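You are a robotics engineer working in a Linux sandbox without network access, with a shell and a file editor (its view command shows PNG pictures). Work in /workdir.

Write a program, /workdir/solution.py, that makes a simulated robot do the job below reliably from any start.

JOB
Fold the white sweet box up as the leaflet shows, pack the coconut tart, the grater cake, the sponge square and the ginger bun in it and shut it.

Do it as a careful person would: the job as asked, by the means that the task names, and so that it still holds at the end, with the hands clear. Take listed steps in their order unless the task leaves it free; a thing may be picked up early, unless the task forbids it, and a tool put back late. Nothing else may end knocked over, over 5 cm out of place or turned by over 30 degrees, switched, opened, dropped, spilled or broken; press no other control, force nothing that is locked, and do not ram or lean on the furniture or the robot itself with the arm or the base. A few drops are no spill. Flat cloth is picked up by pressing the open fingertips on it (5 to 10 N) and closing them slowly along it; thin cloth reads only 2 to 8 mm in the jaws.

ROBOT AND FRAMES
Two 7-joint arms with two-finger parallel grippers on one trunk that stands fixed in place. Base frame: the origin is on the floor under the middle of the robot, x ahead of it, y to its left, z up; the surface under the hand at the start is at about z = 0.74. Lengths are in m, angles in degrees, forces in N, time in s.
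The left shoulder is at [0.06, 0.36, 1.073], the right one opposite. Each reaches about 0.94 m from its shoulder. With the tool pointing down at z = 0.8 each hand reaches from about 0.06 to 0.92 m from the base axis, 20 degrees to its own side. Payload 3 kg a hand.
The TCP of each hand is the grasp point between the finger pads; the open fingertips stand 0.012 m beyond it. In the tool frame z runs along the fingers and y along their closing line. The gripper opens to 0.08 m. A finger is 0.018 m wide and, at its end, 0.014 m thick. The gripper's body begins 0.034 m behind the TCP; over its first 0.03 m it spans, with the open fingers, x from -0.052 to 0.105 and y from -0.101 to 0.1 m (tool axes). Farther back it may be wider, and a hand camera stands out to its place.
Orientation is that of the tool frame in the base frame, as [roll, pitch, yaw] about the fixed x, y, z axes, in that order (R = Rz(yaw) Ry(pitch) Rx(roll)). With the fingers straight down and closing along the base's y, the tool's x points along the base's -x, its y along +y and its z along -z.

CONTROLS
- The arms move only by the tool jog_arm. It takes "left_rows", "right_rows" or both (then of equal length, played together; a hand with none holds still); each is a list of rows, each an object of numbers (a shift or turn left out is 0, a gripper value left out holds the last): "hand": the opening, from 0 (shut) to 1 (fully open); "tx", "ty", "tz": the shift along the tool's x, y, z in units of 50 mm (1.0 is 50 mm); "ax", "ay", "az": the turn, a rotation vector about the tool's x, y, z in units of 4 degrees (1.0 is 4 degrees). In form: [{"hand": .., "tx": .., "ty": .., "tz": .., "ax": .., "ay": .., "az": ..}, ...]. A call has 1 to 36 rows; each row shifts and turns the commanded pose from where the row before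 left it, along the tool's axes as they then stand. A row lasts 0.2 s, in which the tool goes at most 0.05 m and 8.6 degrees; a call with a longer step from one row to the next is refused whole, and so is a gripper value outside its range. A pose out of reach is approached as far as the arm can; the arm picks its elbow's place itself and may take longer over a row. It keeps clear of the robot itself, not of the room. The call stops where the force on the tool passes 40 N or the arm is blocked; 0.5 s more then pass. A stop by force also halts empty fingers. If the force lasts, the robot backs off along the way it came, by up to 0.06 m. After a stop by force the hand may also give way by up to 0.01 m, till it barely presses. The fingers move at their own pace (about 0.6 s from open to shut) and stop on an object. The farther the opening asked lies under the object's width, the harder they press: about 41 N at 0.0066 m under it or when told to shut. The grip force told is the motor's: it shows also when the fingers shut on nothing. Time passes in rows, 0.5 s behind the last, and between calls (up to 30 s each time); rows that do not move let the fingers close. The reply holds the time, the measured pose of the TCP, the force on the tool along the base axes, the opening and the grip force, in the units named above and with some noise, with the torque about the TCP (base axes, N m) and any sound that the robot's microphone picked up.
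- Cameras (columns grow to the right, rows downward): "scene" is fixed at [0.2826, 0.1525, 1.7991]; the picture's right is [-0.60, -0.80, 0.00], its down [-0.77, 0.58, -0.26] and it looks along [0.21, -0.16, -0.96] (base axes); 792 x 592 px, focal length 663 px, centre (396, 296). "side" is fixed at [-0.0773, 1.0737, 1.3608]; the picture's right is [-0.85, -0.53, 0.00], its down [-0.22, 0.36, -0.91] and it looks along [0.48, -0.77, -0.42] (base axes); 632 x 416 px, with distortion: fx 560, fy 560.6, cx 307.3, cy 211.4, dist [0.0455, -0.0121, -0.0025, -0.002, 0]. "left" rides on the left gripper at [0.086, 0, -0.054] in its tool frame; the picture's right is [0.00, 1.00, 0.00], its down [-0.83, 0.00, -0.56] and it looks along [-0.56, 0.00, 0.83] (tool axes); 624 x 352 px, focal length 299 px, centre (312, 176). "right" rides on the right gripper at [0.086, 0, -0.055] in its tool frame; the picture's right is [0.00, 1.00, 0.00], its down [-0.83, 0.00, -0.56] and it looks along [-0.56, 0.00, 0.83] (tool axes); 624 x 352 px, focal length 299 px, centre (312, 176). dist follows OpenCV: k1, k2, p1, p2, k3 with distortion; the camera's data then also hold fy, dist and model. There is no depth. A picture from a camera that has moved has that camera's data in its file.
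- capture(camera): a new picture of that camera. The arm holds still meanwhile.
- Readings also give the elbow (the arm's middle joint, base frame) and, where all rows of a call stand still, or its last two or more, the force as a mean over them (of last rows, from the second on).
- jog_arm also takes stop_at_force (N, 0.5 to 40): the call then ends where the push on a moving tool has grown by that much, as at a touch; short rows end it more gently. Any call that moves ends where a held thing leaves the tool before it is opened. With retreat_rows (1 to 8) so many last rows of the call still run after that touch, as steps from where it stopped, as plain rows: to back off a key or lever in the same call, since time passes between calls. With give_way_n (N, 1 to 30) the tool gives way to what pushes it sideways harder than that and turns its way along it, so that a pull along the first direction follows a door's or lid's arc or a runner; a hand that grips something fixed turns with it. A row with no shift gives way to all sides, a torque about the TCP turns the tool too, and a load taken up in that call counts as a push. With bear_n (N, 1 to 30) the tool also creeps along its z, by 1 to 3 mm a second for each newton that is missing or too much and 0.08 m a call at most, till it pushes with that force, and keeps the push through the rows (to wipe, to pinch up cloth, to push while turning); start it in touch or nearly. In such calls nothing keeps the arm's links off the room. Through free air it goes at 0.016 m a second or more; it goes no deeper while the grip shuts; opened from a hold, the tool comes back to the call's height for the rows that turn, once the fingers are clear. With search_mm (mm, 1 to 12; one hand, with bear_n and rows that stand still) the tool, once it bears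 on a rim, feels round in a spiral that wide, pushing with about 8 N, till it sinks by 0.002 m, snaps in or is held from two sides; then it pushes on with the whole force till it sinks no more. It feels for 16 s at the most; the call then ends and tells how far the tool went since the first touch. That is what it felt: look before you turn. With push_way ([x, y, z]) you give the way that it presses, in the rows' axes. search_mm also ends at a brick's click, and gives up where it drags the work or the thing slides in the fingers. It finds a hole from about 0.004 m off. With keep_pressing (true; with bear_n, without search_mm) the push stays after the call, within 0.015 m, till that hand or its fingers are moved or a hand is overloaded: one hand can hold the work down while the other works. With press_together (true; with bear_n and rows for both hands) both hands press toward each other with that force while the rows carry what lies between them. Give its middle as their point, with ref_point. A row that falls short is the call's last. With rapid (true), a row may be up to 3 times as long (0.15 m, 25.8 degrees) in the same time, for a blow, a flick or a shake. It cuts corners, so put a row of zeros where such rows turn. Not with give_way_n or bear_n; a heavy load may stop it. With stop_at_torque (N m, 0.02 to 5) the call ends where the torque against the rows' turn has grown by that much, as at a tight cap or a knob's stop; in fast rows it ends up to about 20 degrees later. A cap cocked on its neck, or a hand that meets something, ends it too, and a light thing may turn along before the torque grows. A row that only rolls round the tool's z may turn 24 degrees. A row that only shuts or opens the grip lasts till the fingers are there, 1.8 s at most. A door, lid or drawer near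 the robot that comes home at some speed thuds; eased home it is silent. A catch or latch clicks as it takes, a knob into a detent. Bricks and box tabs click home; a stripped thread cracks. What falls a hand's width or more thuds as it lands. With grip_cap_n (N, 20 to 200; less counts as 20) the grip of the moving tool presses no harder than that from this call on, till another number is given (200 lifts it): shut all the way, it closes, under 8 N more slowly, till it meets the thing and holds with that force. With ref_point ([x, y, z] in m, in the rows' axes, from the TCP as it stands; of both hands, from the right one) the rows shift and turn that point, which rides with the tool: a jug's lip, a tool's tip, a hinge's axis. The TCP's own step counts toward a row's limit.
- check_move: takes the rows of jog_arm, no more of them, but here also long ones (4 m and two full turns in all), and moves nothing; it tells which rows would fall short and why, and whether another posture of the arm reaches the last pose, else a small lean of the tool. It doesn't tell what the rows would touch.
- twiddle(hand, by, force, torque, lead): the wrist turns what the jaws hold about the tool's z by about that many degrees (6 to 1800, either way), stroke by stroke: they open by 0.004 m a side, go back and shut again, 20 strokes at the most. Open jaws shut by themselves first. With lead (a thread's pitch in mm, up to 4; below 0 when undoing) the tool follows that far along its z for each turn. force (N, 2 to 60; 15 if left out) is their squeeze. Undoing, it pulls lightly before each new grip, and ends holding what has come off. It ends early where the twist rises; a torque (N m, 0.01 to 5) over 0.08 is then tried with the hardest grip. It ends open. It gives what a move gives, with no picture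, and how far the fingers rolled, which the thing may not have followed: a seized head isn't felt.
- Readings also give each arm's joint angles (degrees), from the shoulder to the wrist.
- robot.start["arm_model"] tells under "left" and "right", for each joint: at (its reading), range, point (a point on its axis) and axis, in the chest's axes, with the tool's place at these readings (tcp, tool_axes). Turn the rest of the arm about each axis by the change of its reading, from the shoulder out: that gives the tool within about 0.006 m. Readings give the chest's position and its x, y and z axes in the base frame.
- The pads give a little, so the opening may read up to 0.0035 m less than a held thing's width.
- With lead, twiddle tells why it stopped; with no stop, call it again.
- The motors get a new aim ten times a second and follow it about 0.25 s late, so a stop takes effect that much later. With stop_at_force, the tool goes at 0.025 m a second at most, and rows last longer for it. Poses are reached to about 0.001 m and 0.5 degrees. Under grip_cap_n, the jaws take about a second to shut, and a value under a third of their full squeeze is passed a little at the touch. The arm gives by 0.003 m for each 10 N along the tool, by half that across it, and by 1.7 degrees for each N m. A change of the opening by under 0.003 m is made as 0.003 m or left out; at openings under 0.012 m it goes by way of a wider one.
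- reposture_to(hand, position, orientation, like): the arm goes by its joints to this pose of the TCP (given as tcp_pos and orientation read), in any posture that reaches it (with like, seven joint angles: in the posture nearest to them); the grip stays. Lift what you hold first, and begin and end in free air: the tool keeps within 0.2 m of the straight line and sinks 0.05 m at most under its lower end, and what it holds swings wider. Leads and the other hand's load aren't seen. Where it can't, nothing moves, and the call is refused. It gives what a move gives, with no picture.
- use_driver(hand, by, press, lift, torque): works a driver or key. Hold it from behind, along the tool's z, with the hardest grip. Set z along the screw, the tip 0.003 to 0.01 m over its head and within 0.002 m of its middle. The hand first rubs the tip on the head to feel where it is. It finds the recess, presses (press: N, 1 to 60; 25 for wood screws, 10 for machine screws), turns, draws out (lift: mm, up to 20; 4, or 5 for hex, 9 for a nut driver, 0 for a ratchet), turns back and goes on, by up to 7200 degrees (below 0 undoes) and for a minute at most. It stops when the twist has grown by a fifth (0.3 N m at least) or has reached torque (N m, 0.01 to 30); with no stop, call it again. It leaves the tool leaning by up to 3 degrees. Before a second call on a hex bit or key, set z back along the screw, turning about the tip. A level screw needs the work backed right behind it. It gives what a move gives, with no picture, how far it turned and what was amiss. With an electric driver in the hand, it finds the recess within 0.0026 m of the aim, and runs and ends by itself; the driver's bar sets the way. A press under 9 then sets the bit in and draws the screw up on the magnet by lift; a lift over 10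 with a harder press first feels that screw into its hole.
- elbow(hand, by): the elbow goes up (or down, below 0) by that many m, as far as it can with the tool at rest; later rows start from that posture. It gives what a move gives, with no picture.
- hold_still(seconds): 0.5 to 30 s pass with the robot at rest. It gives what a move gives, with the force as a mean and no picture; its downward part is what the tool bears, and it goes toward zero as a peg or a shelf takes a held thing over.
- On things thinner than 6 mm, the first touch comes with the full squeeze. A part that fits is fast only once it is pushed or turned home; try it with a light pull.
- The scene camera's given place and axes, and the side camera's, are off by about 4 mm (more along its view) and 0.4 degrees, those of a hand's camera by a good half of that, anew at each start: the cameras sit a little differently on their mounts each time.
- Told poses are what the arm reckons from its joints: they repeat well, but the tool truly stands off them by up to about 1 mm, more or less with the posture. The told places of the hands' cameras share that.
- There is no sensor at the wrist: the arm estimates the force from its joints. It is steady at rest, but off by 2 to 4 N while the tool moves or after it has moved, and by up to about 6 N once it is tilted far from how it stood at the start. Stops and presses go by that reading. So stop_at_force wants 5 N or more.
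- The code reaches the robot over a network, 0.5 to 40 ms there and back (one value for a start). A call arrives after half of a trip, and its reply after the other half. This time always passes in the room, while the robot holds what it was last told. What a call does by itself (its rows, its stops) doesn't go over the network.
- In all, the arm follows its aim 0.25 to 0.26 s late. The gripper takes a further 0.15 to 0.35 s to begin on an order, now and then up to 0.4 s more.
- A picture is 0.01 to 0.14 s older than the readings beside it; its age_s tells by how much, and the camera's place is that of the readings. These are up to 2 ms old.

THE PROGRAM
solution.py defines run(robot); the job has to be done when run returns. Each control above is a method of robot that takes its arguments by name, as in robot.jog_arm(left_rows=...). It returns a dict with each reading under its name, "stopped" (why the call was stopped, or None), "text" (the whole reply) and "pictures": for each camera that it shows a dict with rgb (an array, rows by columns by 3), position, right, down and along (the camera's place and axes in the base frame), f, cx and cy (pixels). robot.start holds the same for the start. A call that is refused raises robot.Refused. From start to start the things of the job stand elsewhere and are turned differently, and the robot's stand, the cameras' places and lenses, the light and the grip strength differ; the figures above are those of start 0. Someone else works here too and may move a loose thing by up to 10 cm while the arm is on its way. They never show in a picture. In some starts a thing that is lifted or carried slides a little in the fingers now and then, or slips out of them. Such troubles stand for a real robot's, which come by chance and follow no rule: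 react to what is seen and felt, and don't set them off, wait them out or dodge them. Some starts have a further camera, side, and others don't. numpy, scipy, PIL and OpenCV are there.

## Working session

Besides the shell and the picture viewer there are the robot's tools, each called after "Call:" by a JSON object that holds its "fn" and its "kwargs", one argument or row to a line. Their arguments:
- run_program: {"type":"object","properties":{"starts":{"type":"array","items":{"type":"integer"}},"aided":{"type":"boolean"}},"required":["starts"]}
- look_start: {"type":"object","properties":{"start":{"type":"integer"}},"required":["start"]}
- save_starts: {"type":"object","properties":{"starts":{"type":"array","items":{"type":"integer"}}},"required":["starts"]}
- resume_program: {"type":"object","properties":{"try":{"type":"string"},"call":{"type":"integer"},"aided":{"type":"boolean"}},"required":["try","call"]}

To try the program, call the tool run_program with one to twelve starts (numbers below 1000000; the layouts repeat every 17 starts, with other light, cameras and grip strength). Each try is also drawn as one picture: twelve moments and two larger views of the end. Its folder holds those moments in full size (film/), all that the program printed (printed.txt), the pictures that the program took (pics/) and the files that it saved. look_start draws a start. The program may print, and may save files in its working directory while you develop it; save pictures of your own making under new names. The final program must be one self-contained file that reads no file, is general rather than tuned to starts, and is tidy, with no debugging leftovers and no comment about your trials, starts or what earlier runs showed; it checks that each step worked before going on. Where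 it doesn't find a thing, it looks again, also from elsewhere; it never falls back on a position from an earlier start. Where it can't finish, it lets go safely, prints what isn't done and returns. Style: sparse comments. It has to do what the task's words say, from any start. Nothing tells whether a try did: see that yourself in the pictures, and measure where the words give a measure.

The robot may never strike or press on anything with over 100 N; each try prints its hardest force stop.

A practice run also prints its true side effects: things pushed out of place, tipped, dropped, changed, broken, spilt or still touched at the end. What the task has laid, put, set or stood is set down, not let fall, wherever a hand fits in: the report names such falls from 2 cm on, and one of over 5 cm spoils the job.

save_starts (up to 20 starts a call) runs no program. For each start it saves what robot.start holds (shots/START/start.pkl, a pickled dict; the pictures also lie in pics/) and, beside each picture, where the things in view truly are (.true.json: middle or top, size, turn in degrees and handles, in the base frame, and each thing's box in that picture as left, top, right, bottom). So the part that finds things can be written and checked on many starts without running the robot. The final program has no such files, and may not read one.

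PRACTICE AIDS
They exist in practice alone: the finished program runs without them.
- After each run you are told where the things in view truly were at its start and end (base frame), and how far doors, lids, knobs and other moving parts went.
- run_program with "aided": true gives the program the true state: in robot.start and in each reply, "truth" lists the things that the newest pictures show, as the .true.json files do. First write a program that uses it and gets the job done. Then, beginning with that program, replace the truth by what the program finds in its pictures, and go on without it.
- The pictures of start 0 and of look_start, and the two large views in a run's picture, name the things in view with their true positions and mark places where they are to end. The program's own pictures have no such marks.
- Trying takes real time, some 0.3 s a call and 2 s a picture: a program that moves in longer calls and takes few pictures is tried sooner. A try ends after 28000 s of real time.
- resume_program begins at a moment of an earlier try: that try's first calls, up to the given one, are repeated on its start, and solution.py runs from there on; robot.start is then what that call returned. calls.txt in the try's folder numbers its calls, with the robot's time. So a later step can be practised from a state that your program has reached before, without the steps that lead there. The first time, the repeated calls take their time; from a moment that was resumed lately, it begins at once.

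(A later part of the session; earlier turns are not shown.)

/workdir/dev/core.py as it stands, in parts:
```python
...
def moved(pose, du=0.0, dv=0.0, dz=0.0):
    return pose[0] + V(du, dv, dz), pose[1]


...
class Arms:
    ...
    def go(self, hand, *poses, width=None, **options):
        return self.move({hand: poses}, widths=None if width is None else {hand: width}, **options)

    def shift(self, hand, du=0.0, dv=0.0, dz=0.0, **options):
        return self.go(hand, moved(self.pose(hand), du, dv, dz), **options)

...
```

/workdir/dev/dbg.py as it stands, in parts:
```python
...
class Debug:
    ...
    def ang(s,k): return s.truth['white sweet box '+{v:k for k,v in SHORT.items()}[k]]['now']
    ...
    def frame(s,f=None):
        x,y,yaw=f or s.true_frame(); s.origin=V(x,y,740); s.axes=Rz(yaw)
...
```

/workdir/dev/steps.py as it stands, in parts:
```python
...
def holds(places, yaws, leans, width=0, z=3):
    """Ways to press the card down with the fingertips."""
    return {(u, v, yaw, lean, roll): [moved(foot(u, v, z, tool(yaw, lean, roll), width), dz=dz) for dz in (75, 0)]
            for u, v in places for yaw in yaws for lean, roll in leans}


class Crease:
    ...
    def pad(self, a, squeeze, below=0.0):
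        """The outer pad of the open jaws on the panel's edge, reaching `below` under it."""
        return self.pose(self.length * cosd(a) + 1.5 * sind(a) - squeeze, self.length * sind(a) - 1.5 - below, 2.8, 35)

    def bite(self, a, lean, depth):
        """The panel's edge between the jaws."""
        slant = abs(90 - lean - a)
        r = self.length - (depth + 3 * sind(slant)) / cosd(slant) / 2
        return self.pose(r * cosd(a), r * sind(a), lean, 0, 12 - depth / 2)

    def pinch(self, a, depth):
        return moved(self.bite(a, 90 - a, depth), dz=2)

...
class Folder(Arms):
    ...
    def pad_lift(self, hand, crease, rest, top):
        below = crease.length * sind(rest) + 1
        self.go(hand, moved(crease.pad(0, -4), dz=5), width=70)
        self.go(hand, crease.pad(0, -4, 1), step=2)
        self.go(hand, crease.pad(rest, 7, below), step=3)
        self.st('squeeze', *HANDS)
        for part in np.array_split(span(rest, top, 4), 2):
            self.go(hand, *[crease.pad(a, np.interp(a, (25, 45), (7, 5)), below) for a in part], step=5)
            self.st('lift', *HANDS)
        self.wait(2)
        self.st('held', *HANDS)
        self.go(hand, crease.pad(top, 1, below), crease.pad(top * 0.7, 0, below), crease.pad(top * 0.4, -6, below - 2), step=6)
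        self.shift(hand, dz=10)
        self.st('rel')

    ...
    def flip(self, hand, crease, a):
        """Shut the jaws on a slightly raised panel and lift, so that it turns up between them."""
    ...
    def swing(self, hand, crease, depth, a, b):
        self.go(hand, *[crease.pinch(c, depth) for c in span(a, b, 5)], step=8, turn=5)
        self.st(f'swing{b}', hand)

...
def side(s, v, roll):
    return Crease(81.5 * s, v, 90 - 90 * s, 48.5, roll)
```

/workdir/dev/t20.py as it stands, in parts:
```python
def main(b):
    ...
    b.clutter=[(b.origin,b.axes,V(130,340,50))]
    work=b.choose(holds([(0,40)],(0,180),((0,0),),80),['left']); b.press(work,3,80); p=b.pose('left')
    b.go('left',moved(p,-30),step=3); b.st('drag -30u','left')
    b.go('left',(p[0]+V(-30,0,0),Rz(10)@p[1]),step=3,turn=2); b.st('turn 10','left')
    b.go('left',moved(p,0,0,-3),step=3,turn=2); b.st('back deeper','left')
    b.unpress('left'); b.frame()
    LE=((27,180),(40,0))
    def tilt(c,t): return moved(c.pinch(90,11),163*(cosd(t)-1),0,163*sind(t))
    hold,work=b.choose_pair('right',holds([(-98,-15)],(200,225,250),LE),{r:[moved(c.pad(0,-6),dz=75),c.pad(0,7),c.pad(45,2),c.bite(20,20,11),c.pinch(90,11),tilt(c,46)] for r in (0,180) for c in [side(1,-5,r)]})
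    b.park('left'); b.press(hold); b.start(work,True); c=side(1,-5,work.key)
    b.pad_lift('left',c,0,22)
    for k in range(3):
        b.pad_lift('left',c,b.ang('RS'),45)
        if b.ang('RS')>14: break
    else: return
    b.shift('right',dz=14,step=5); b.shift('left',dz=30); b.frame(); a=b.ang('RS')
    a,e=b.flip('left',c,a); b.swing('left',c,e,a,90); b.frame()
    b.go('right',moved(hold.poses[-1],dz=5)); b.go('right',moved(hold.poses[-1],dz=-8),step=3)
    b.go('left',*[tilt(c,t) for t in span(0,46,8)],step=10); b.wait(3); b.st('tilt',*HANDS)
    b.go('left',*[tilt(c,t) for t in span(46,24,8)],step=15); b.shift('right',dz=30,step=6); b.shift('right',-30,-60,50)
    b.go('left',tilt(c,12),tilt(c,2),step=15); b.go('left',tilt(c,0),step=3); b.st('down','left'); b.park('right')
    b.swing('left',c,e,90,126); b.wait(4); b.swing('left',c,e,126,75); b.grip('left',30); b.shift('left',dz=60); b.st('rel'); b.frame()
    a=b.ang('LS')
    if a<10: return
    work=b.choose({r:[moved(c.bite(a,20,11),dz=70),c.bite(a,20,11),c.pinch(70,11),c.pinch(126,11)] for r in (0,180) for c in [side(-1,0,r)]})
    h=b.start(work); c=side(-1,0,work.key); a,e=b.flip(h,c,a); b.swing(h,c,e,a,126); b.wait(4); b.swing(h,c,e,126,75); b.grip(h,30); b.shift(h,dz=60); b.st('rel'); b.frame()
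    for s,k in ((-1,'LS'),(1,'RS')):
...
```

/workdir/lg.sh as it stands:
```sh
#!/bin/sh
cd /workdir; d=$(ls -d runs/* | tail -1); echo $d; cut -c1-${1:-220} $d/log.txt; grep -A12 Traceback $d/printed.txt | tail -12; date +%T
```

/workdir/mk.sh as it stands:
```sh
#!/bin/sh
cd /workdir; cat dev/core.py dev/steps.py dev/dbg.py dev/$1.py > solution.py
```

Call:
{"fn": "run_program", "kwargs": {
  "starts": [3],
  "aided": true
}}

```text
start 3: the program ran to its end; ended at 9 s after 6 calls; force stops 1, the hardest at 40 N; side effects: sweet box is still touched; sweet box back is still touched; picture: runs/034_start3/film.png
truly, at the start (base frame, m): white sweet box middle [0.5, 0.208, 0.741], turned -7.0 degrees; coconut tart middle [0.635, -0.133, 0.762], turned 162.0 degrees; white sweet box inside top [0.501, 0.21, 0.743], turned -7.0 degrees; grater cake middle [0.609, -0.211, 0.762], turned 166.0 degrees; sponge square middle [0.583, -0.288, 0.762], turned 157.0 degrees; ginger bun middle [0.557, -0.366, 0.762], turned 162.0 degrees; cooling board middle [0.596, -0.249, 0.746], turned 162.0 degrees; white sweet box right side middle [0.606, 0.195, 0.741], turned to 0.0 degrees (shut 90.0, open 0.0); white sweet box right back ear middle [0.62, 0.304, 0.741], turned to 0.0 degrees (shut 90.0, open 0.0); white sweet box right front ear middle [0.592, 0.083, 0.741], turned to -0.0 degrees (shut 90.0, open 0.0); leaflet middle [0.872, 0.054, 0.873], turned -83.0 degrees; white sweet box back wall middle [0.514, 0.318, 0.741], turned to -0.0 degrees (shut 90.0, open 0.0); white sweet box front wall middle [0.486, 0.098, 0.741], turned to -0.0 degrees (shut 90.0, open 0.0); white sweet box wall top middle [0.483, 0.07, 0.741], turned to -0.0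 degrees (shut 90.0, open 0.0); white sweet box right lid wing middle [0.623, 0.415, 0.741], turned to 0.0 degrees (shut 90.0, open 0.0); white sweet box inner wall middle [0.48, 0.043, 0.741], turned to 0.0 degrees (shut 90.0, open 0.0)
truly, at the end (base frame, m): white sweet box middle [0.487, 0.209, 0.741], turned -7.0 degrees; coconut tart middle [0.635, -0.133, 0.762], turned 162.0 degrees; white sweet box inside top [0.487, 0.211, 0.743], turned -7.0 degrees; grater cake middle [0.609, -0.211, 0.762], turned 166.0 degrees; sponge square middle [0.583, -0.288, 0.762], turned 157.0 degrees; ginger bun middle [0.557, -0.366, 0.762], turned 162.0 degrees; white sweet box back wall middle [0.501, 0.319, 0.741], turned to 0.0 degrees (shut 90.0, open 0.0); white sweet box left side middle [0.382, 0.223, 0.742], turned to 0.1 degrees (shut 90.0, open 0.0); white sweet box left back ear middle [0.396, 0.332, 0.742], turned to 0.1 degrees (shut 90.0, open 0.0); white sweet box right side middle [0.592, 0.196, 0.742], turned to 0.0 degrees (shut 90.0, open 0.0); white sweet box right back ear middle [0.606, 0.305, 0.742], turned to 0.1 degrees (shut 90.0, open 0.0); white sweet box front wall middle [0.473, 0.099, 0.742], turned to 0.0 degrees (shut 90.0, open 0.0); white sweet box lid middle [0.515, 0.425, 0.741], turned to -0.0 degrees (shut 90.0, open 0.0); white sweet box wall top middle [0.469, 0.071, 0.742], turned to -0.0 degrees (shut 90.0, open 0.0); white sweet box left front ear middle [0.367, 0.111, 0.742], turned to 0.0 degrees (shut 90.0, open 0.0); white sweet box right front ear middle [0.578, 0.084, 0.742], turned to 0.0 degrees (shut 90.0, open 0.0)
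truly, parts that move: white sweet box right side turns from 90 (shut) to 0 (open) degrees: 0 at the start, 0 to 0 on the way, 0 at the end; white sweet box right back ear turns from 90 (shut) to 0 (open) degrees: 0 at the start, 0 to 0.1 on the way, 0.1 at the end; white sweet box right front ear turns from 90 (shut) to 0 (open) degrees: -0 at the start, -0 to -0 on the way, 0 at the end; white sweet box back wall turns from 90 (shut) to 0 (open) degrees: -0 at the start, -0 to -0 on the way, 0 at the end; white sweet box front wall turns from 90 (shut) to 0 (open) degrees: -0 at the start, -0 to -0 on the way, 0 at the end; white sweet box wall top turns from 90 (shut) to 0 (open) degrees: -0 at the start, -0 to -0 on the way, -0 at the end; white sweet box right lid wing turns from 90 (shut) to 0 (open) degrees: 0 at the start, 0 to 0 on the way, 0 at the end; white sweet box inner wall turns from 90 (shut) to 0 (open) degrees: 0 at the start, 0 to 0 on the way, 0 at the end
```

```bash
cd /workdir; ./lg.sh
```

```text
runs/034_start3
0 plan left (0, 40, 0, 0, 0) room 51/99 [ 12.  13.   2. 145.  -1.  22.   8.]
3 hold l[ 0.1 39.9 14.9] e[ 0.1 -0.1  2.9] F[-1.2  1.8  9.4] w79.9/0  box[0.8 0.1 1. ] -7 t0
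4 drag -30u l[-28.3  40.   14.9] e[1.7 0.  2.9] F[4.3 0.6 7.8] w79.9/0  box[-17.3  -0.2   1. ] -7 t0
5 turn 10 l[-29.8  39.6  15. ] e[ 0.2 -0.4  3. ] F[2.6 0.6 9. ] w79.9/0  box[-17.3  -0.2   1. ] -7 t0
6 jog_arm TEXT [] STOP stopped in row 5 (left hand): the force on the tool passed its limit at 40 N (the readings are from after the stop); the commanded pose is now the measured one
TROUBLE stopped in row 5 (left hand): the force on the tool passed its limit at 40 N (the readings are from after the stop); the commanded pose is now the measured one
6 halt l[-23.2  39.   14.9] e[0. 0. 0.] F[ 2.  -0.6  1.6] w79.9/0 r[  99.5 -492.4  269.6] e[0. 0. 0.] F[2.5 1.  1.3] w79.9/0  box[-13.2  -0.7   1. ] -7 t0
06:51:13
```

```bash
cd /workdir; sed -i '/work=b.choose(holds(\[(0,40)\]/,/b.unpress(.left.); b.frame()/d' dev/t20.py; ./mk.sh t20
```

```text
(no output)
```

Call:
{"fn": "run_program", "kwargs": {
  "starts": [3],
  "aided": true
}}

```text
start 3: the program ran to its end; ended at 59 s after 38 calls; force stops 0; side effects: sweet box left side is still touched; picture: runs/035_start3/film.png
truly, at the start (base frame, m): white sweet box middle [0.5, 0.208, 0.741], turned -7.0 degrees; coconut tart middle [0.635, -0.133, 0.762], turned 162.0 degrees; white sweet box inside top [0.501, 0.21, 0.743], turned -7.0 degrees; grater cake middle [0.609, -0.211, 0.762], turned 166.0 degrees; sponge square middle [0.583, -0.288, 0.762], turned 157.0 degrees; ginger bun middle [0.557, -0.366, 0.762], turned 162.0 degrees; cooling board middle [0.596, -0.249, 0.746], turned 162.0 degrees; white sweet box right side middle [0.606, 0.195, 0.741], turned to 0.0 degrees (shut 90.0, open 0.0); white sweet box right back ear middle [0.62, 0.304, 0.741], turned to 0.0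 degrees (shut 90.0, open 0.0); white sweet box right front ear middle [0.592, 0.083, 0.741], turned to -0.0 degrees (shut 90.0, open 0.0); leaflet middle [0.872, 0.054, 0.873], turned -83.0 degrees; white sweet box back wall middle [0.514, 0.318, 0.741], turned to -0.0 degrees (shut 90.0, open 0.0); white sweet box front wall middle [0.486, 0.098, 0.741], turned to -0.0 degrees (shut 90.0, open 0.0); white sweet box wall top middle [0.483, 0.07, 0.741], turned to -0.0 degrees (shut 90.0, open 0.0); white sweet box right lid wing middle [0.623, 0.415, 0.741], turned to 0.0 degrees (shut 90.0, open 0.0); white sweet box inner wall middle [0.48, 0.043, 0.741], turned to 0.0 degrees (shut 90.0, open 0.0)
truly, at the end (base frame, m): white sweet box middle [0.497, 0.212, 0.742], turned -7.0 degrees; coconut tart middle [0.635, -0.133, 0.762], turned 162.0 degrees; white sweet box inside top [0.497, 0.213, 0.743], turned -7.0 degrees; grater cake middle [0.609, -0.211, 0.762], turned 166.0 degrees; sponge square middle [0.583, -0.288, 0.762], turned 157.0 degrees; ginger bun middle [0.557, -0.366, 0.762], turned 162.0 degrees; white sweet box left side middle [0.392, 0.225, 0.741], turned to -0.0 degrees (shut 90.0, open 0.0); white sweet box right side middle [0.602, 0.199, 0.742], turned to 0.9 degrees (shut 90.0, open 0.0); white sweet box left front ear middle [0.378, 0.113, 0.742], turned to 0.1 degrees (shut 90.0, open 0.0); white sweet box right front ear middle [0.588, 0.087, 0.742], turned to -0.0 degrees (shut 90.0, open 0.0); white sweet box right back ear middle [0.616, 0.308, 0.742], turned to -0.0 degrees (shut 90.0, open 0.0); white sweet box left back ear middle [0.406, 0.335, 0.742], turned to 0.1 degrees (shut 90.0, open 0.0); white sweet box front wall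 middle [0.483, 0.101, 0.742], turned to 0.6 degrees (shut 90.0, open 0.0); white sweet box wall top middle [0.48, 0.074, 0.742], turned to -0.0 degrees (shut 90.0, open 0.0); white sweet box back wall middle [0.511, 0.322, 0.742], turned to 0.0 degrees (shut 90.0, open 0.0); white sweet box inner wall middle [0.476, 0.046, 0.742], turned to -0.0 degrees (shut 90.0, open 0.0)
truly, parts that move: white sweet box right side turns from 90 (shut) to 0 (open) degrees: 0 at the start, 0 to 6.2 on the way, 0.9 at the end; white sweet box right back ear turns from 90 (shut) to 0 (open) degrees: 0 at the start, 0 to 0 on the way, -0 at the end; white sweet box right front ear turns from 90 (shut) to 0 (open) degrees: -0 at the start, -0 to -0 on the way, -0 at the end; white sweet box back wall turns from 90 (shut) to 0 (open) degrees: -0 at the start, -0 to 2.8 on the way, 0 at the end; white sweet box front wall turns from 90 (shut) to 0 (open) degrees: -0 at the start, -0 to 1 on the way, 0.6 at the end; white sweet box wall top turns from 90 (shut) to 0 (open) degrees: -0 at the start, -0 to -0 on the way, -0 at the end; white sweet box right lid wing turns from 90 (shut) to 0 (open) degrees: 0 at the start, 0 to 0 on the way, 0 at the end; white sweet box inner wall turns from 90 (shut) to 0 (open) degrees: 0 at the start, 0 to 0 on the way, -0 at the end
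```

```bash
cd /workdir; ./lg.sh
```

```text
runs/035_start3
1 plan right (-98, -15, 200, 27, 180) room 39/39 [ 97.  41. -36. 115.  -1.  15.  59.]
5 hold r[-102.7  -16.8   17.5] e[0.4 0.1 7.7] F[ 0.8 -5.1 19.9] w0.0/34  box[0.8 0.1 2. ] -7 t0
5 plan left 180 room 49/39 [ 16.  26.   1. 121.  -0.  35. 100.]
9 squeeze l[92.6 -4.5 15.1] e[4.  0.5 2.4] F[12.4  2.1 -0.2] w71.3/6 r[-104.9  -15.6   17.4] e[-1.8  1.3  7.6] F[-1.7 -3.4 17.8] w0.0/34  box[-1.4  1.8  2. ] -7 t0
10 lift l[92.1 -4.3 23.7] e[4.1 0.7 1.8] F[11.4  0.8 -1.8] w71.3/5 r[-105.2  -15.4   17.4] e[-2.1  1.5  7.6] F[-2.  -3.2 17.2] w0.0/34 LS=2 box[-2.4  1.7  5. ] -7 t3
11 lift l[91.1 -4.7 33.5] e[5.5 0.3 2.6] F[15.   2.6 -1.5] w71.6/7 r[-105.3  -15.4   17.3] e[-2.2  1.5  7.5] F[-2.5 -3.2 17.2] w0.0/34 BW=2 LS=5 box[-2.4  1.7  9. ] -7 t5
12 held l[91.  -4.8 33.5] e[5.4 0.2 2.6] F[14.7  2.6 -1.5] w71.6/6 r[-105.4  -15.3   17.3] e[-2.3  1.5  7.5] F[-2.6 -3.4 17.6] w0.0/34 BW=2 LS=5 box[-2.4  1.7  9. ] -7 t5
14 rel  box[-2.4  1.7  2. ] -7 t0
17 squeeze l[92.3 -5.  14.7] e[ 3.6 -0.   2. ] F[12.6  1.  -1.1] w71.3/5 r[-105.2  -15.2   17.4] e[-2.1  1.7  7.6] F[-2.  -2.7 17.2] w0.0/34  box[-2.4  1.7  2. ] -7 t0
18 lift l[90.6 -4.8 34.8] e[5.9 0.2 2.5] F[15.8  1.7 -0.9] w71.6/7 r[-105.7  -15.1   17.4] e[-2.6  1.8  7.6] F[-2.9 -2.9 17.4] w0.0/34 BW=2 LS=6 box[-2.4  1.7 10. ] -7 t6
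19 lift l[85.7 -4.1 50.7] e[8.2 0.9 4.6] F[21.9  1.3  1.3] w72.3/10 r[-107.9  -14.6   17.3] e[-4.8  2.2  7.5] F[-6.2 -2.3 17.9] w0.0/34 RS=5 BW=3 LS=9 box[-5.5  2.3 15. ] -7 t9
20 held l[85.7 -4.2 50.4] e[8.3 0.8 4.3] F[22.1  2.2  1.4] w72.3/10 r[-108.   -14.5   17.3] e[-4.9  2.3  7.5] F[-6.8 -2.9 17.9] w0.0/34 RS=5 BW=3 LS=9 box[-5.5  2.3 14. ] -7 t9
22 rel  box[-3.6  2.6  2. ] -7 t0
25 squeeze l[91.8 -5.1 14.4] e[ 3.1 -0.1  1.7] F[10.1  1.8 -2.3] w70.9/5 r[-106.3  -14.2   17.3] e[-3.1  2.6  7.5] F[-3.8 -0.7 16.4] w0.0/34  box[-2.6  2.7  2. ] -7 t0
26 lift l[90.4 -5.  33.8] e[5. 0. 3.] F[14.4  0.5 -1.3] w71.6/7 r[-106.4  -14.2   17.3] e[-3.2  2.6  7.5] F[-4.2 -1.1 17. ] w0.0/34 BW=2 LS=5 box[-3.6  2.6  9. ] -7 t5
27 lift l[85.4 -4.7 51.2] e[7.9 0.3 5. ] F[22.   2.7  1. ] w72.3/10 r[-107.9  -13.9   17.3] e[-4.8  2.9  7.5] F[-7.  -1.5 17.2] w0.0/34 RS=6 BW=3 LS=9 box[-5.5  2.3 14. ] -7 t9
28 held l[85.3 -4.8 51.2] e[7.8 0.2 5. ] F[21.8  2.6  1.1] w72.3/10 r[-108.1  -13.9   17.3] e[-5.   2.9  7.5] F[-7.4 -1.2 17.1] w0.0/34 RS=6 BW=3 LS=9 box[-5.5  2.3 14. ] -7 t9
30 rel  box[-3.6  2.6  2. ] -7 t0
33 squeeze l[91.6 -5.5 14.4] e[ 3.  -0.5  1.7] F[9.9 0.5 0.1] w70.9/4 r[-106.6  -13.9   17.4] e[-3.5  3.   7.6] F[-5.8  1.2 15.9] w0.0/34  box[-3.6  2.6  2. ] -7 t0
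34 lift l[90.2 -5.5 33.1] e[ 4.9 -0.5  2.3] F[12.6  1.2 -0.6] w71.6/6 r[-106.6  -13.9   17.4] e[-3.5  3.   7.6] F[-5.   1.3 15.7] w0.0/34 BW=2 LS=5 box[-3.6  2.6  9. ] -7 t5
35 lift l[85.7 -4.5 51.2] e[8.2 0.5 5. ] F[21.1 -0.4  2.1] w72.3/10 r[-107.9  -13.6   17.6] e[-4.8  3.2  7.8] F[-7.2  0.4 16.8] w0.0/34 RS=5 BW=3 LS=9 box[-5.7  3.3 15. ] -7 t9
36 held l[85.5 -4.4 51.1] e[8.1 0.6 4.9] F[21.  -0.3  2.2] w72.3/10 r[-108.   -13.6   17.6] e[-4.9  3.2  7.8] F[-7.6  0.3 16.7] w0.0/34 RS=5 BW=3 LS=9 box[-5.7  3.3 15. ] -7 t9
38 rel  box[-3.7  3.6  2. ] -7 t0
06:52:45
```

```bash
cd /workdir; python - <<'E'
s=open('dev/steps.py').read()
s=s.replace("below, 2.8, 35)","below, 3, 30)").replace("width=70)","width=60)")
open('dev/steps.py','w').write(s)
s=open('dev/t20.py').read()
s=s.replace("holds([(-98,-15)],(200,225,250),LE),{r:[moved(c.pad(0,-6),dz=75),c.pad(0,7),c.pad(45,2),c.bite(20,20,11),c.pinch(90,11),tilt(c,46)] for r in (0,180) for c in [side(1,-5,r)]})","holds([(-60,-15)],(200,225,250),LE),{r:[moved(c.pad(0,-6),dz=75),c.pad(0,7),c.pad(42,2)] for r in (0,180) for c in [side(1,-5,r)]})")
s=s.replace("b.ang('RS'),45)","b.ang('RS'),42)")
s=s.replace("""    b.shift('right',dz=14,step=5); b.shift('left',dz=30); b.frame(); a=b.ang('RS')
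    a,e=b.flip('left',c,a); b.swing('left',c,e,a,90); b.frame()
    b.go('right',moved(hold.poses[-1],dz=5)); b.go('right',moved(hold.poses[-1],dz=-8),step=3)
""","""    b.shift('right',dz=14,step=5); b.shift('right',-45,-25,15); b.shift('left',dz=30); b.frame(); a=b.ang('RS'); c=side(1,20,work.key)
    a,e=b.flip('left',c,a); b.swing('left',c,e,a,90); b.frame()
    p=moved(hold.poses[-1],-38,-25); b.go('right',moved(p,dz=5)); b.go('right',moved(p,dz=-8),step=3)
""")
open('dev/t20.py','w').write(s)
E
./mk.sh t20
```

```text
(no output)
```

Call:
{"fn": "run_program", "kwargs": {
  "starts": [3],
  "aided": true
}}

```text
start 3: the program ran to its end; ended at 23 s after 13 calls; force stops 1, the hardest at 40 N; side effects: sweet box is still touched; picture: runs/036_start3/film.png
truly, at the start (base frame, m): white sweet box middle [0.5, 0.208, 0.741], turned -7.0 degrees; coconut tart middle [0.635, -0.133, 0.762], turned 162.0 degrees; white sweet box inside top [0.501, 0.21, 0.743], turned -7.0 degrees; grater cake middle [0.609, -0.211, 0.762], turned 166.0 degrees; sponge square middle [0.583, -0.288, 0.762], turned 157.0 degrees; ginger bun middle [0.557, -0.366, 0.762], turned 162.0 degrees; cooling board middle [0.596, -0.249, 0.746], turned 162.0 degrees; white sweet box right side middle [0.606, 0.195, 0.741], turned to 0.0 degrees (shut 90.0, open 0.0); white sweet box right back ear middle [0.62, 0.304, 0.741], turned to 0.0 degrees (shut 90.0, open 0.0); white sweet box right front ear middle [0.592, 0.083, 0.741], turned to -0.0 degrees (shut 90.0, open 0.0); leaflet middle [0.872, 0.054, 0.873], turned -83.0 degrees; white sweet box back wall middle [0.514, 0.318, 0.741], turned to -0.0 degrees (shut 90.0, open 0.0); white sweet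 box front wall middle [0.486, 0.098, 0.741], turned to -0.0 degrees (shut 90.0, open 0.0); white sweet box wall top middle [0.483, 0.07, 0.741], turned to -0.0 degrees (shut 90.0, open 0.0); white sweet box right lid wing middle [0.623, 0.415, 0.741], turned to 0.0 degrees (shut 90.0, open 0.0); white sweet box inner wall middle [0.48, 0.043, 0.741], turned to 0.0 degrees (shut 90.0, open 0.0)
truly, at the end (base frame, m): white sweet box middle [0.497, 0.21, 0.741], turned -7.0 degrees; coconut tart middle [0.635, -0.133, 0.762], turned 162.0 degrees; white sweet box inside top [0.498, 0.211, 0.743], turned -7.0 degrees; grater cake middle [0.609, -0.211, 0.762], turned 166.0 degrees; sponge square middle [0.583, -0.288, 0.762], turned 157.0 degrees; ginger bun middle [0.557, -0.366, 0.762], turned 162.0 degrees; white sweet box right side middle [0.603, 0.196, 0.742], turned to 0.1 degrees (shut 90.0, open 0.0); white sweet box left side middle [0.392, 0.223, 0.742], turned to 1.3 degrees (shut 90.0, open 0.0); white sweet box left front ear middle [0.378, 0.112, 0.742], turned to 0.1 degrees (shut 90.0, open 0.0); white sweet box right front ear middle [0.588, 0.085, 0.742], turned to 0.0 degrees (shut 90.0, open 0.0); white sweet box front wall middle [0.483, 0.099, 0.742], turned to 0.1 degrees (shut 90.0, open 0.0); white sweet box right back ear middle [0.617, 0.306, 0.742], turned to 0.1 degrees (shut 90.0, open 0.0); white sweet box left back ear middle [0.407, 0.333, 0.742], turned to 0.1 degrees (shut 90.0, open 0.0); white sweet box wall top middle [0.479, 0.072, 0.742], turned to -0.0 degrees (shut 90.0, open 0.0); white sweet box back wall middle [0.512, 0.32, 0.742], turned to 0.8 degrees (shut 90.0, open 0.0); white sweet box inner wall middle [0.476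, 0.045, 0.742], turned to -0.0 degrees (shut 90.0, open 0.0)
truly, parts that move: white sweet box right side turns from 90 (shut) to 0 (open) degrees: 0 at the start, 0 to 9.6 on the way, 0.1 at the end; white sweet box right back ear turns from 90 (shut) to 0 (open) degrees: 0 at the start, 0 to 0.1 on the way, 0.1 at the end; white sweet box right front ear turns from 90 (shut) to 0 (open) degrees: -0 at the start, -0 to -0 on the way, 0 at the end; white sweet box back wall turns from 90 (shut) to 0 (open) degrees: -0 at the start, -0 to 1 on the way, 0.8 at the end; white sweet box front wall turns from 90 (shut) to 0 (open) degrees: -0 at the start, -0 to 0.3 on the way, 0.1 at the end; white sweet box wall top turns from 90 (shut) to 0 (open) degrees: -0 at the start, -0 to -0 on the way, -0 at the end; white sweet box right lid wing turns from 90 (shut) to 0 (open) degrees: 0 at the start, 0 to 0 on the way, 0 at the end; white sweet box inner wall turns from 90 (shut) to 0 (open) degrees: 0 at the start, 0 to 0 on the way, -0 at the end
```

```bash
cd /workdir; ./lg.sh
```

```text
runs/036_start3
1 plan right (-60, -15, 200, 27, 180) room 39/16 [ 91.  42. -34. 112.   0.  14.  55.]
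5 hold r[-65.2 -15.8  17.5] e[-0.1  1.   7.7] F[ 1.4 -2.6 17.2] w0.0/35  box[0.8 0.1 1. ] -7 t0
5 plan left 0 room 49/16 [ 17.  27.   1. 120.   0.  36. -80.]
9 squeeze l[97.4 -3.7 14.1] e[3.7 1.3 1.5] F[11.5  3.2  0.5] w61.1/5 r[-66.8 -15.   17.2] e[-1.7  1.8  7.4] F[-1.5 -1.4 16.5] w0.0/34  box[-2.4  1.7  1. ] -7 t0
10 lift l[96.5 -4.  22.6] e[3.4 1.  0.8] F[12.3  1.6 -1. ] w61.1/5 r[-67.2 -15.   17.4] e[-2.1  1.9  7.6] F[-2.2 -1.5 16.7] w0.0/34 RS=7 box[-2.4  1.7  3. ] -7 t1
11 lift l[94.8 -3.8 32.2] e[4.1 1.2 1.5] F[13.7  1.  -0.8] w61.4/6 r[-68.  -14.8  18.1] e[-2.9  2.1  8.3] F[-3.6 -1.6 17.5] w0.0/34 RS=10 LS=3 box[-3.4  1.6  5. ] -7 t3
12 held l[94.7 -3.8 32.2] e[4.1 1.2 1.5] F[13.4  1.  -0.9] w61.4/6 r[-68.2 -14.7  18.1] e[-3.1  2.2  8.3] F[-4.2 -1.8 17.6] w0.0/34 RS=10 LS=3 box[-3.4  1.6  5. ] -7 t3
13 jog_arm TEXT [] STOP stopped in row 3 (right hand): the force on the tool passed its limit at 40 N (the readings are from after the stop); the commanded pose is now the measured one
TROUBLE stopped in row 3 (right hand): the force on the tool passed its limit at 40 N (the readings are from after the stop); the commanded pose is now the measured one
13 halt l[96.3 -4.4 30.7] e[0. 0. 0.] F[ 1.6 -0.1 -1.2] w60.1/0 r[-68.  -15.   17.7] e[-2.8  1.9  7.9] F[3.2 2.3 0.5] w9.9/0  box[-3.4  1.6  1. ] -7 t0
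06:54:04
```

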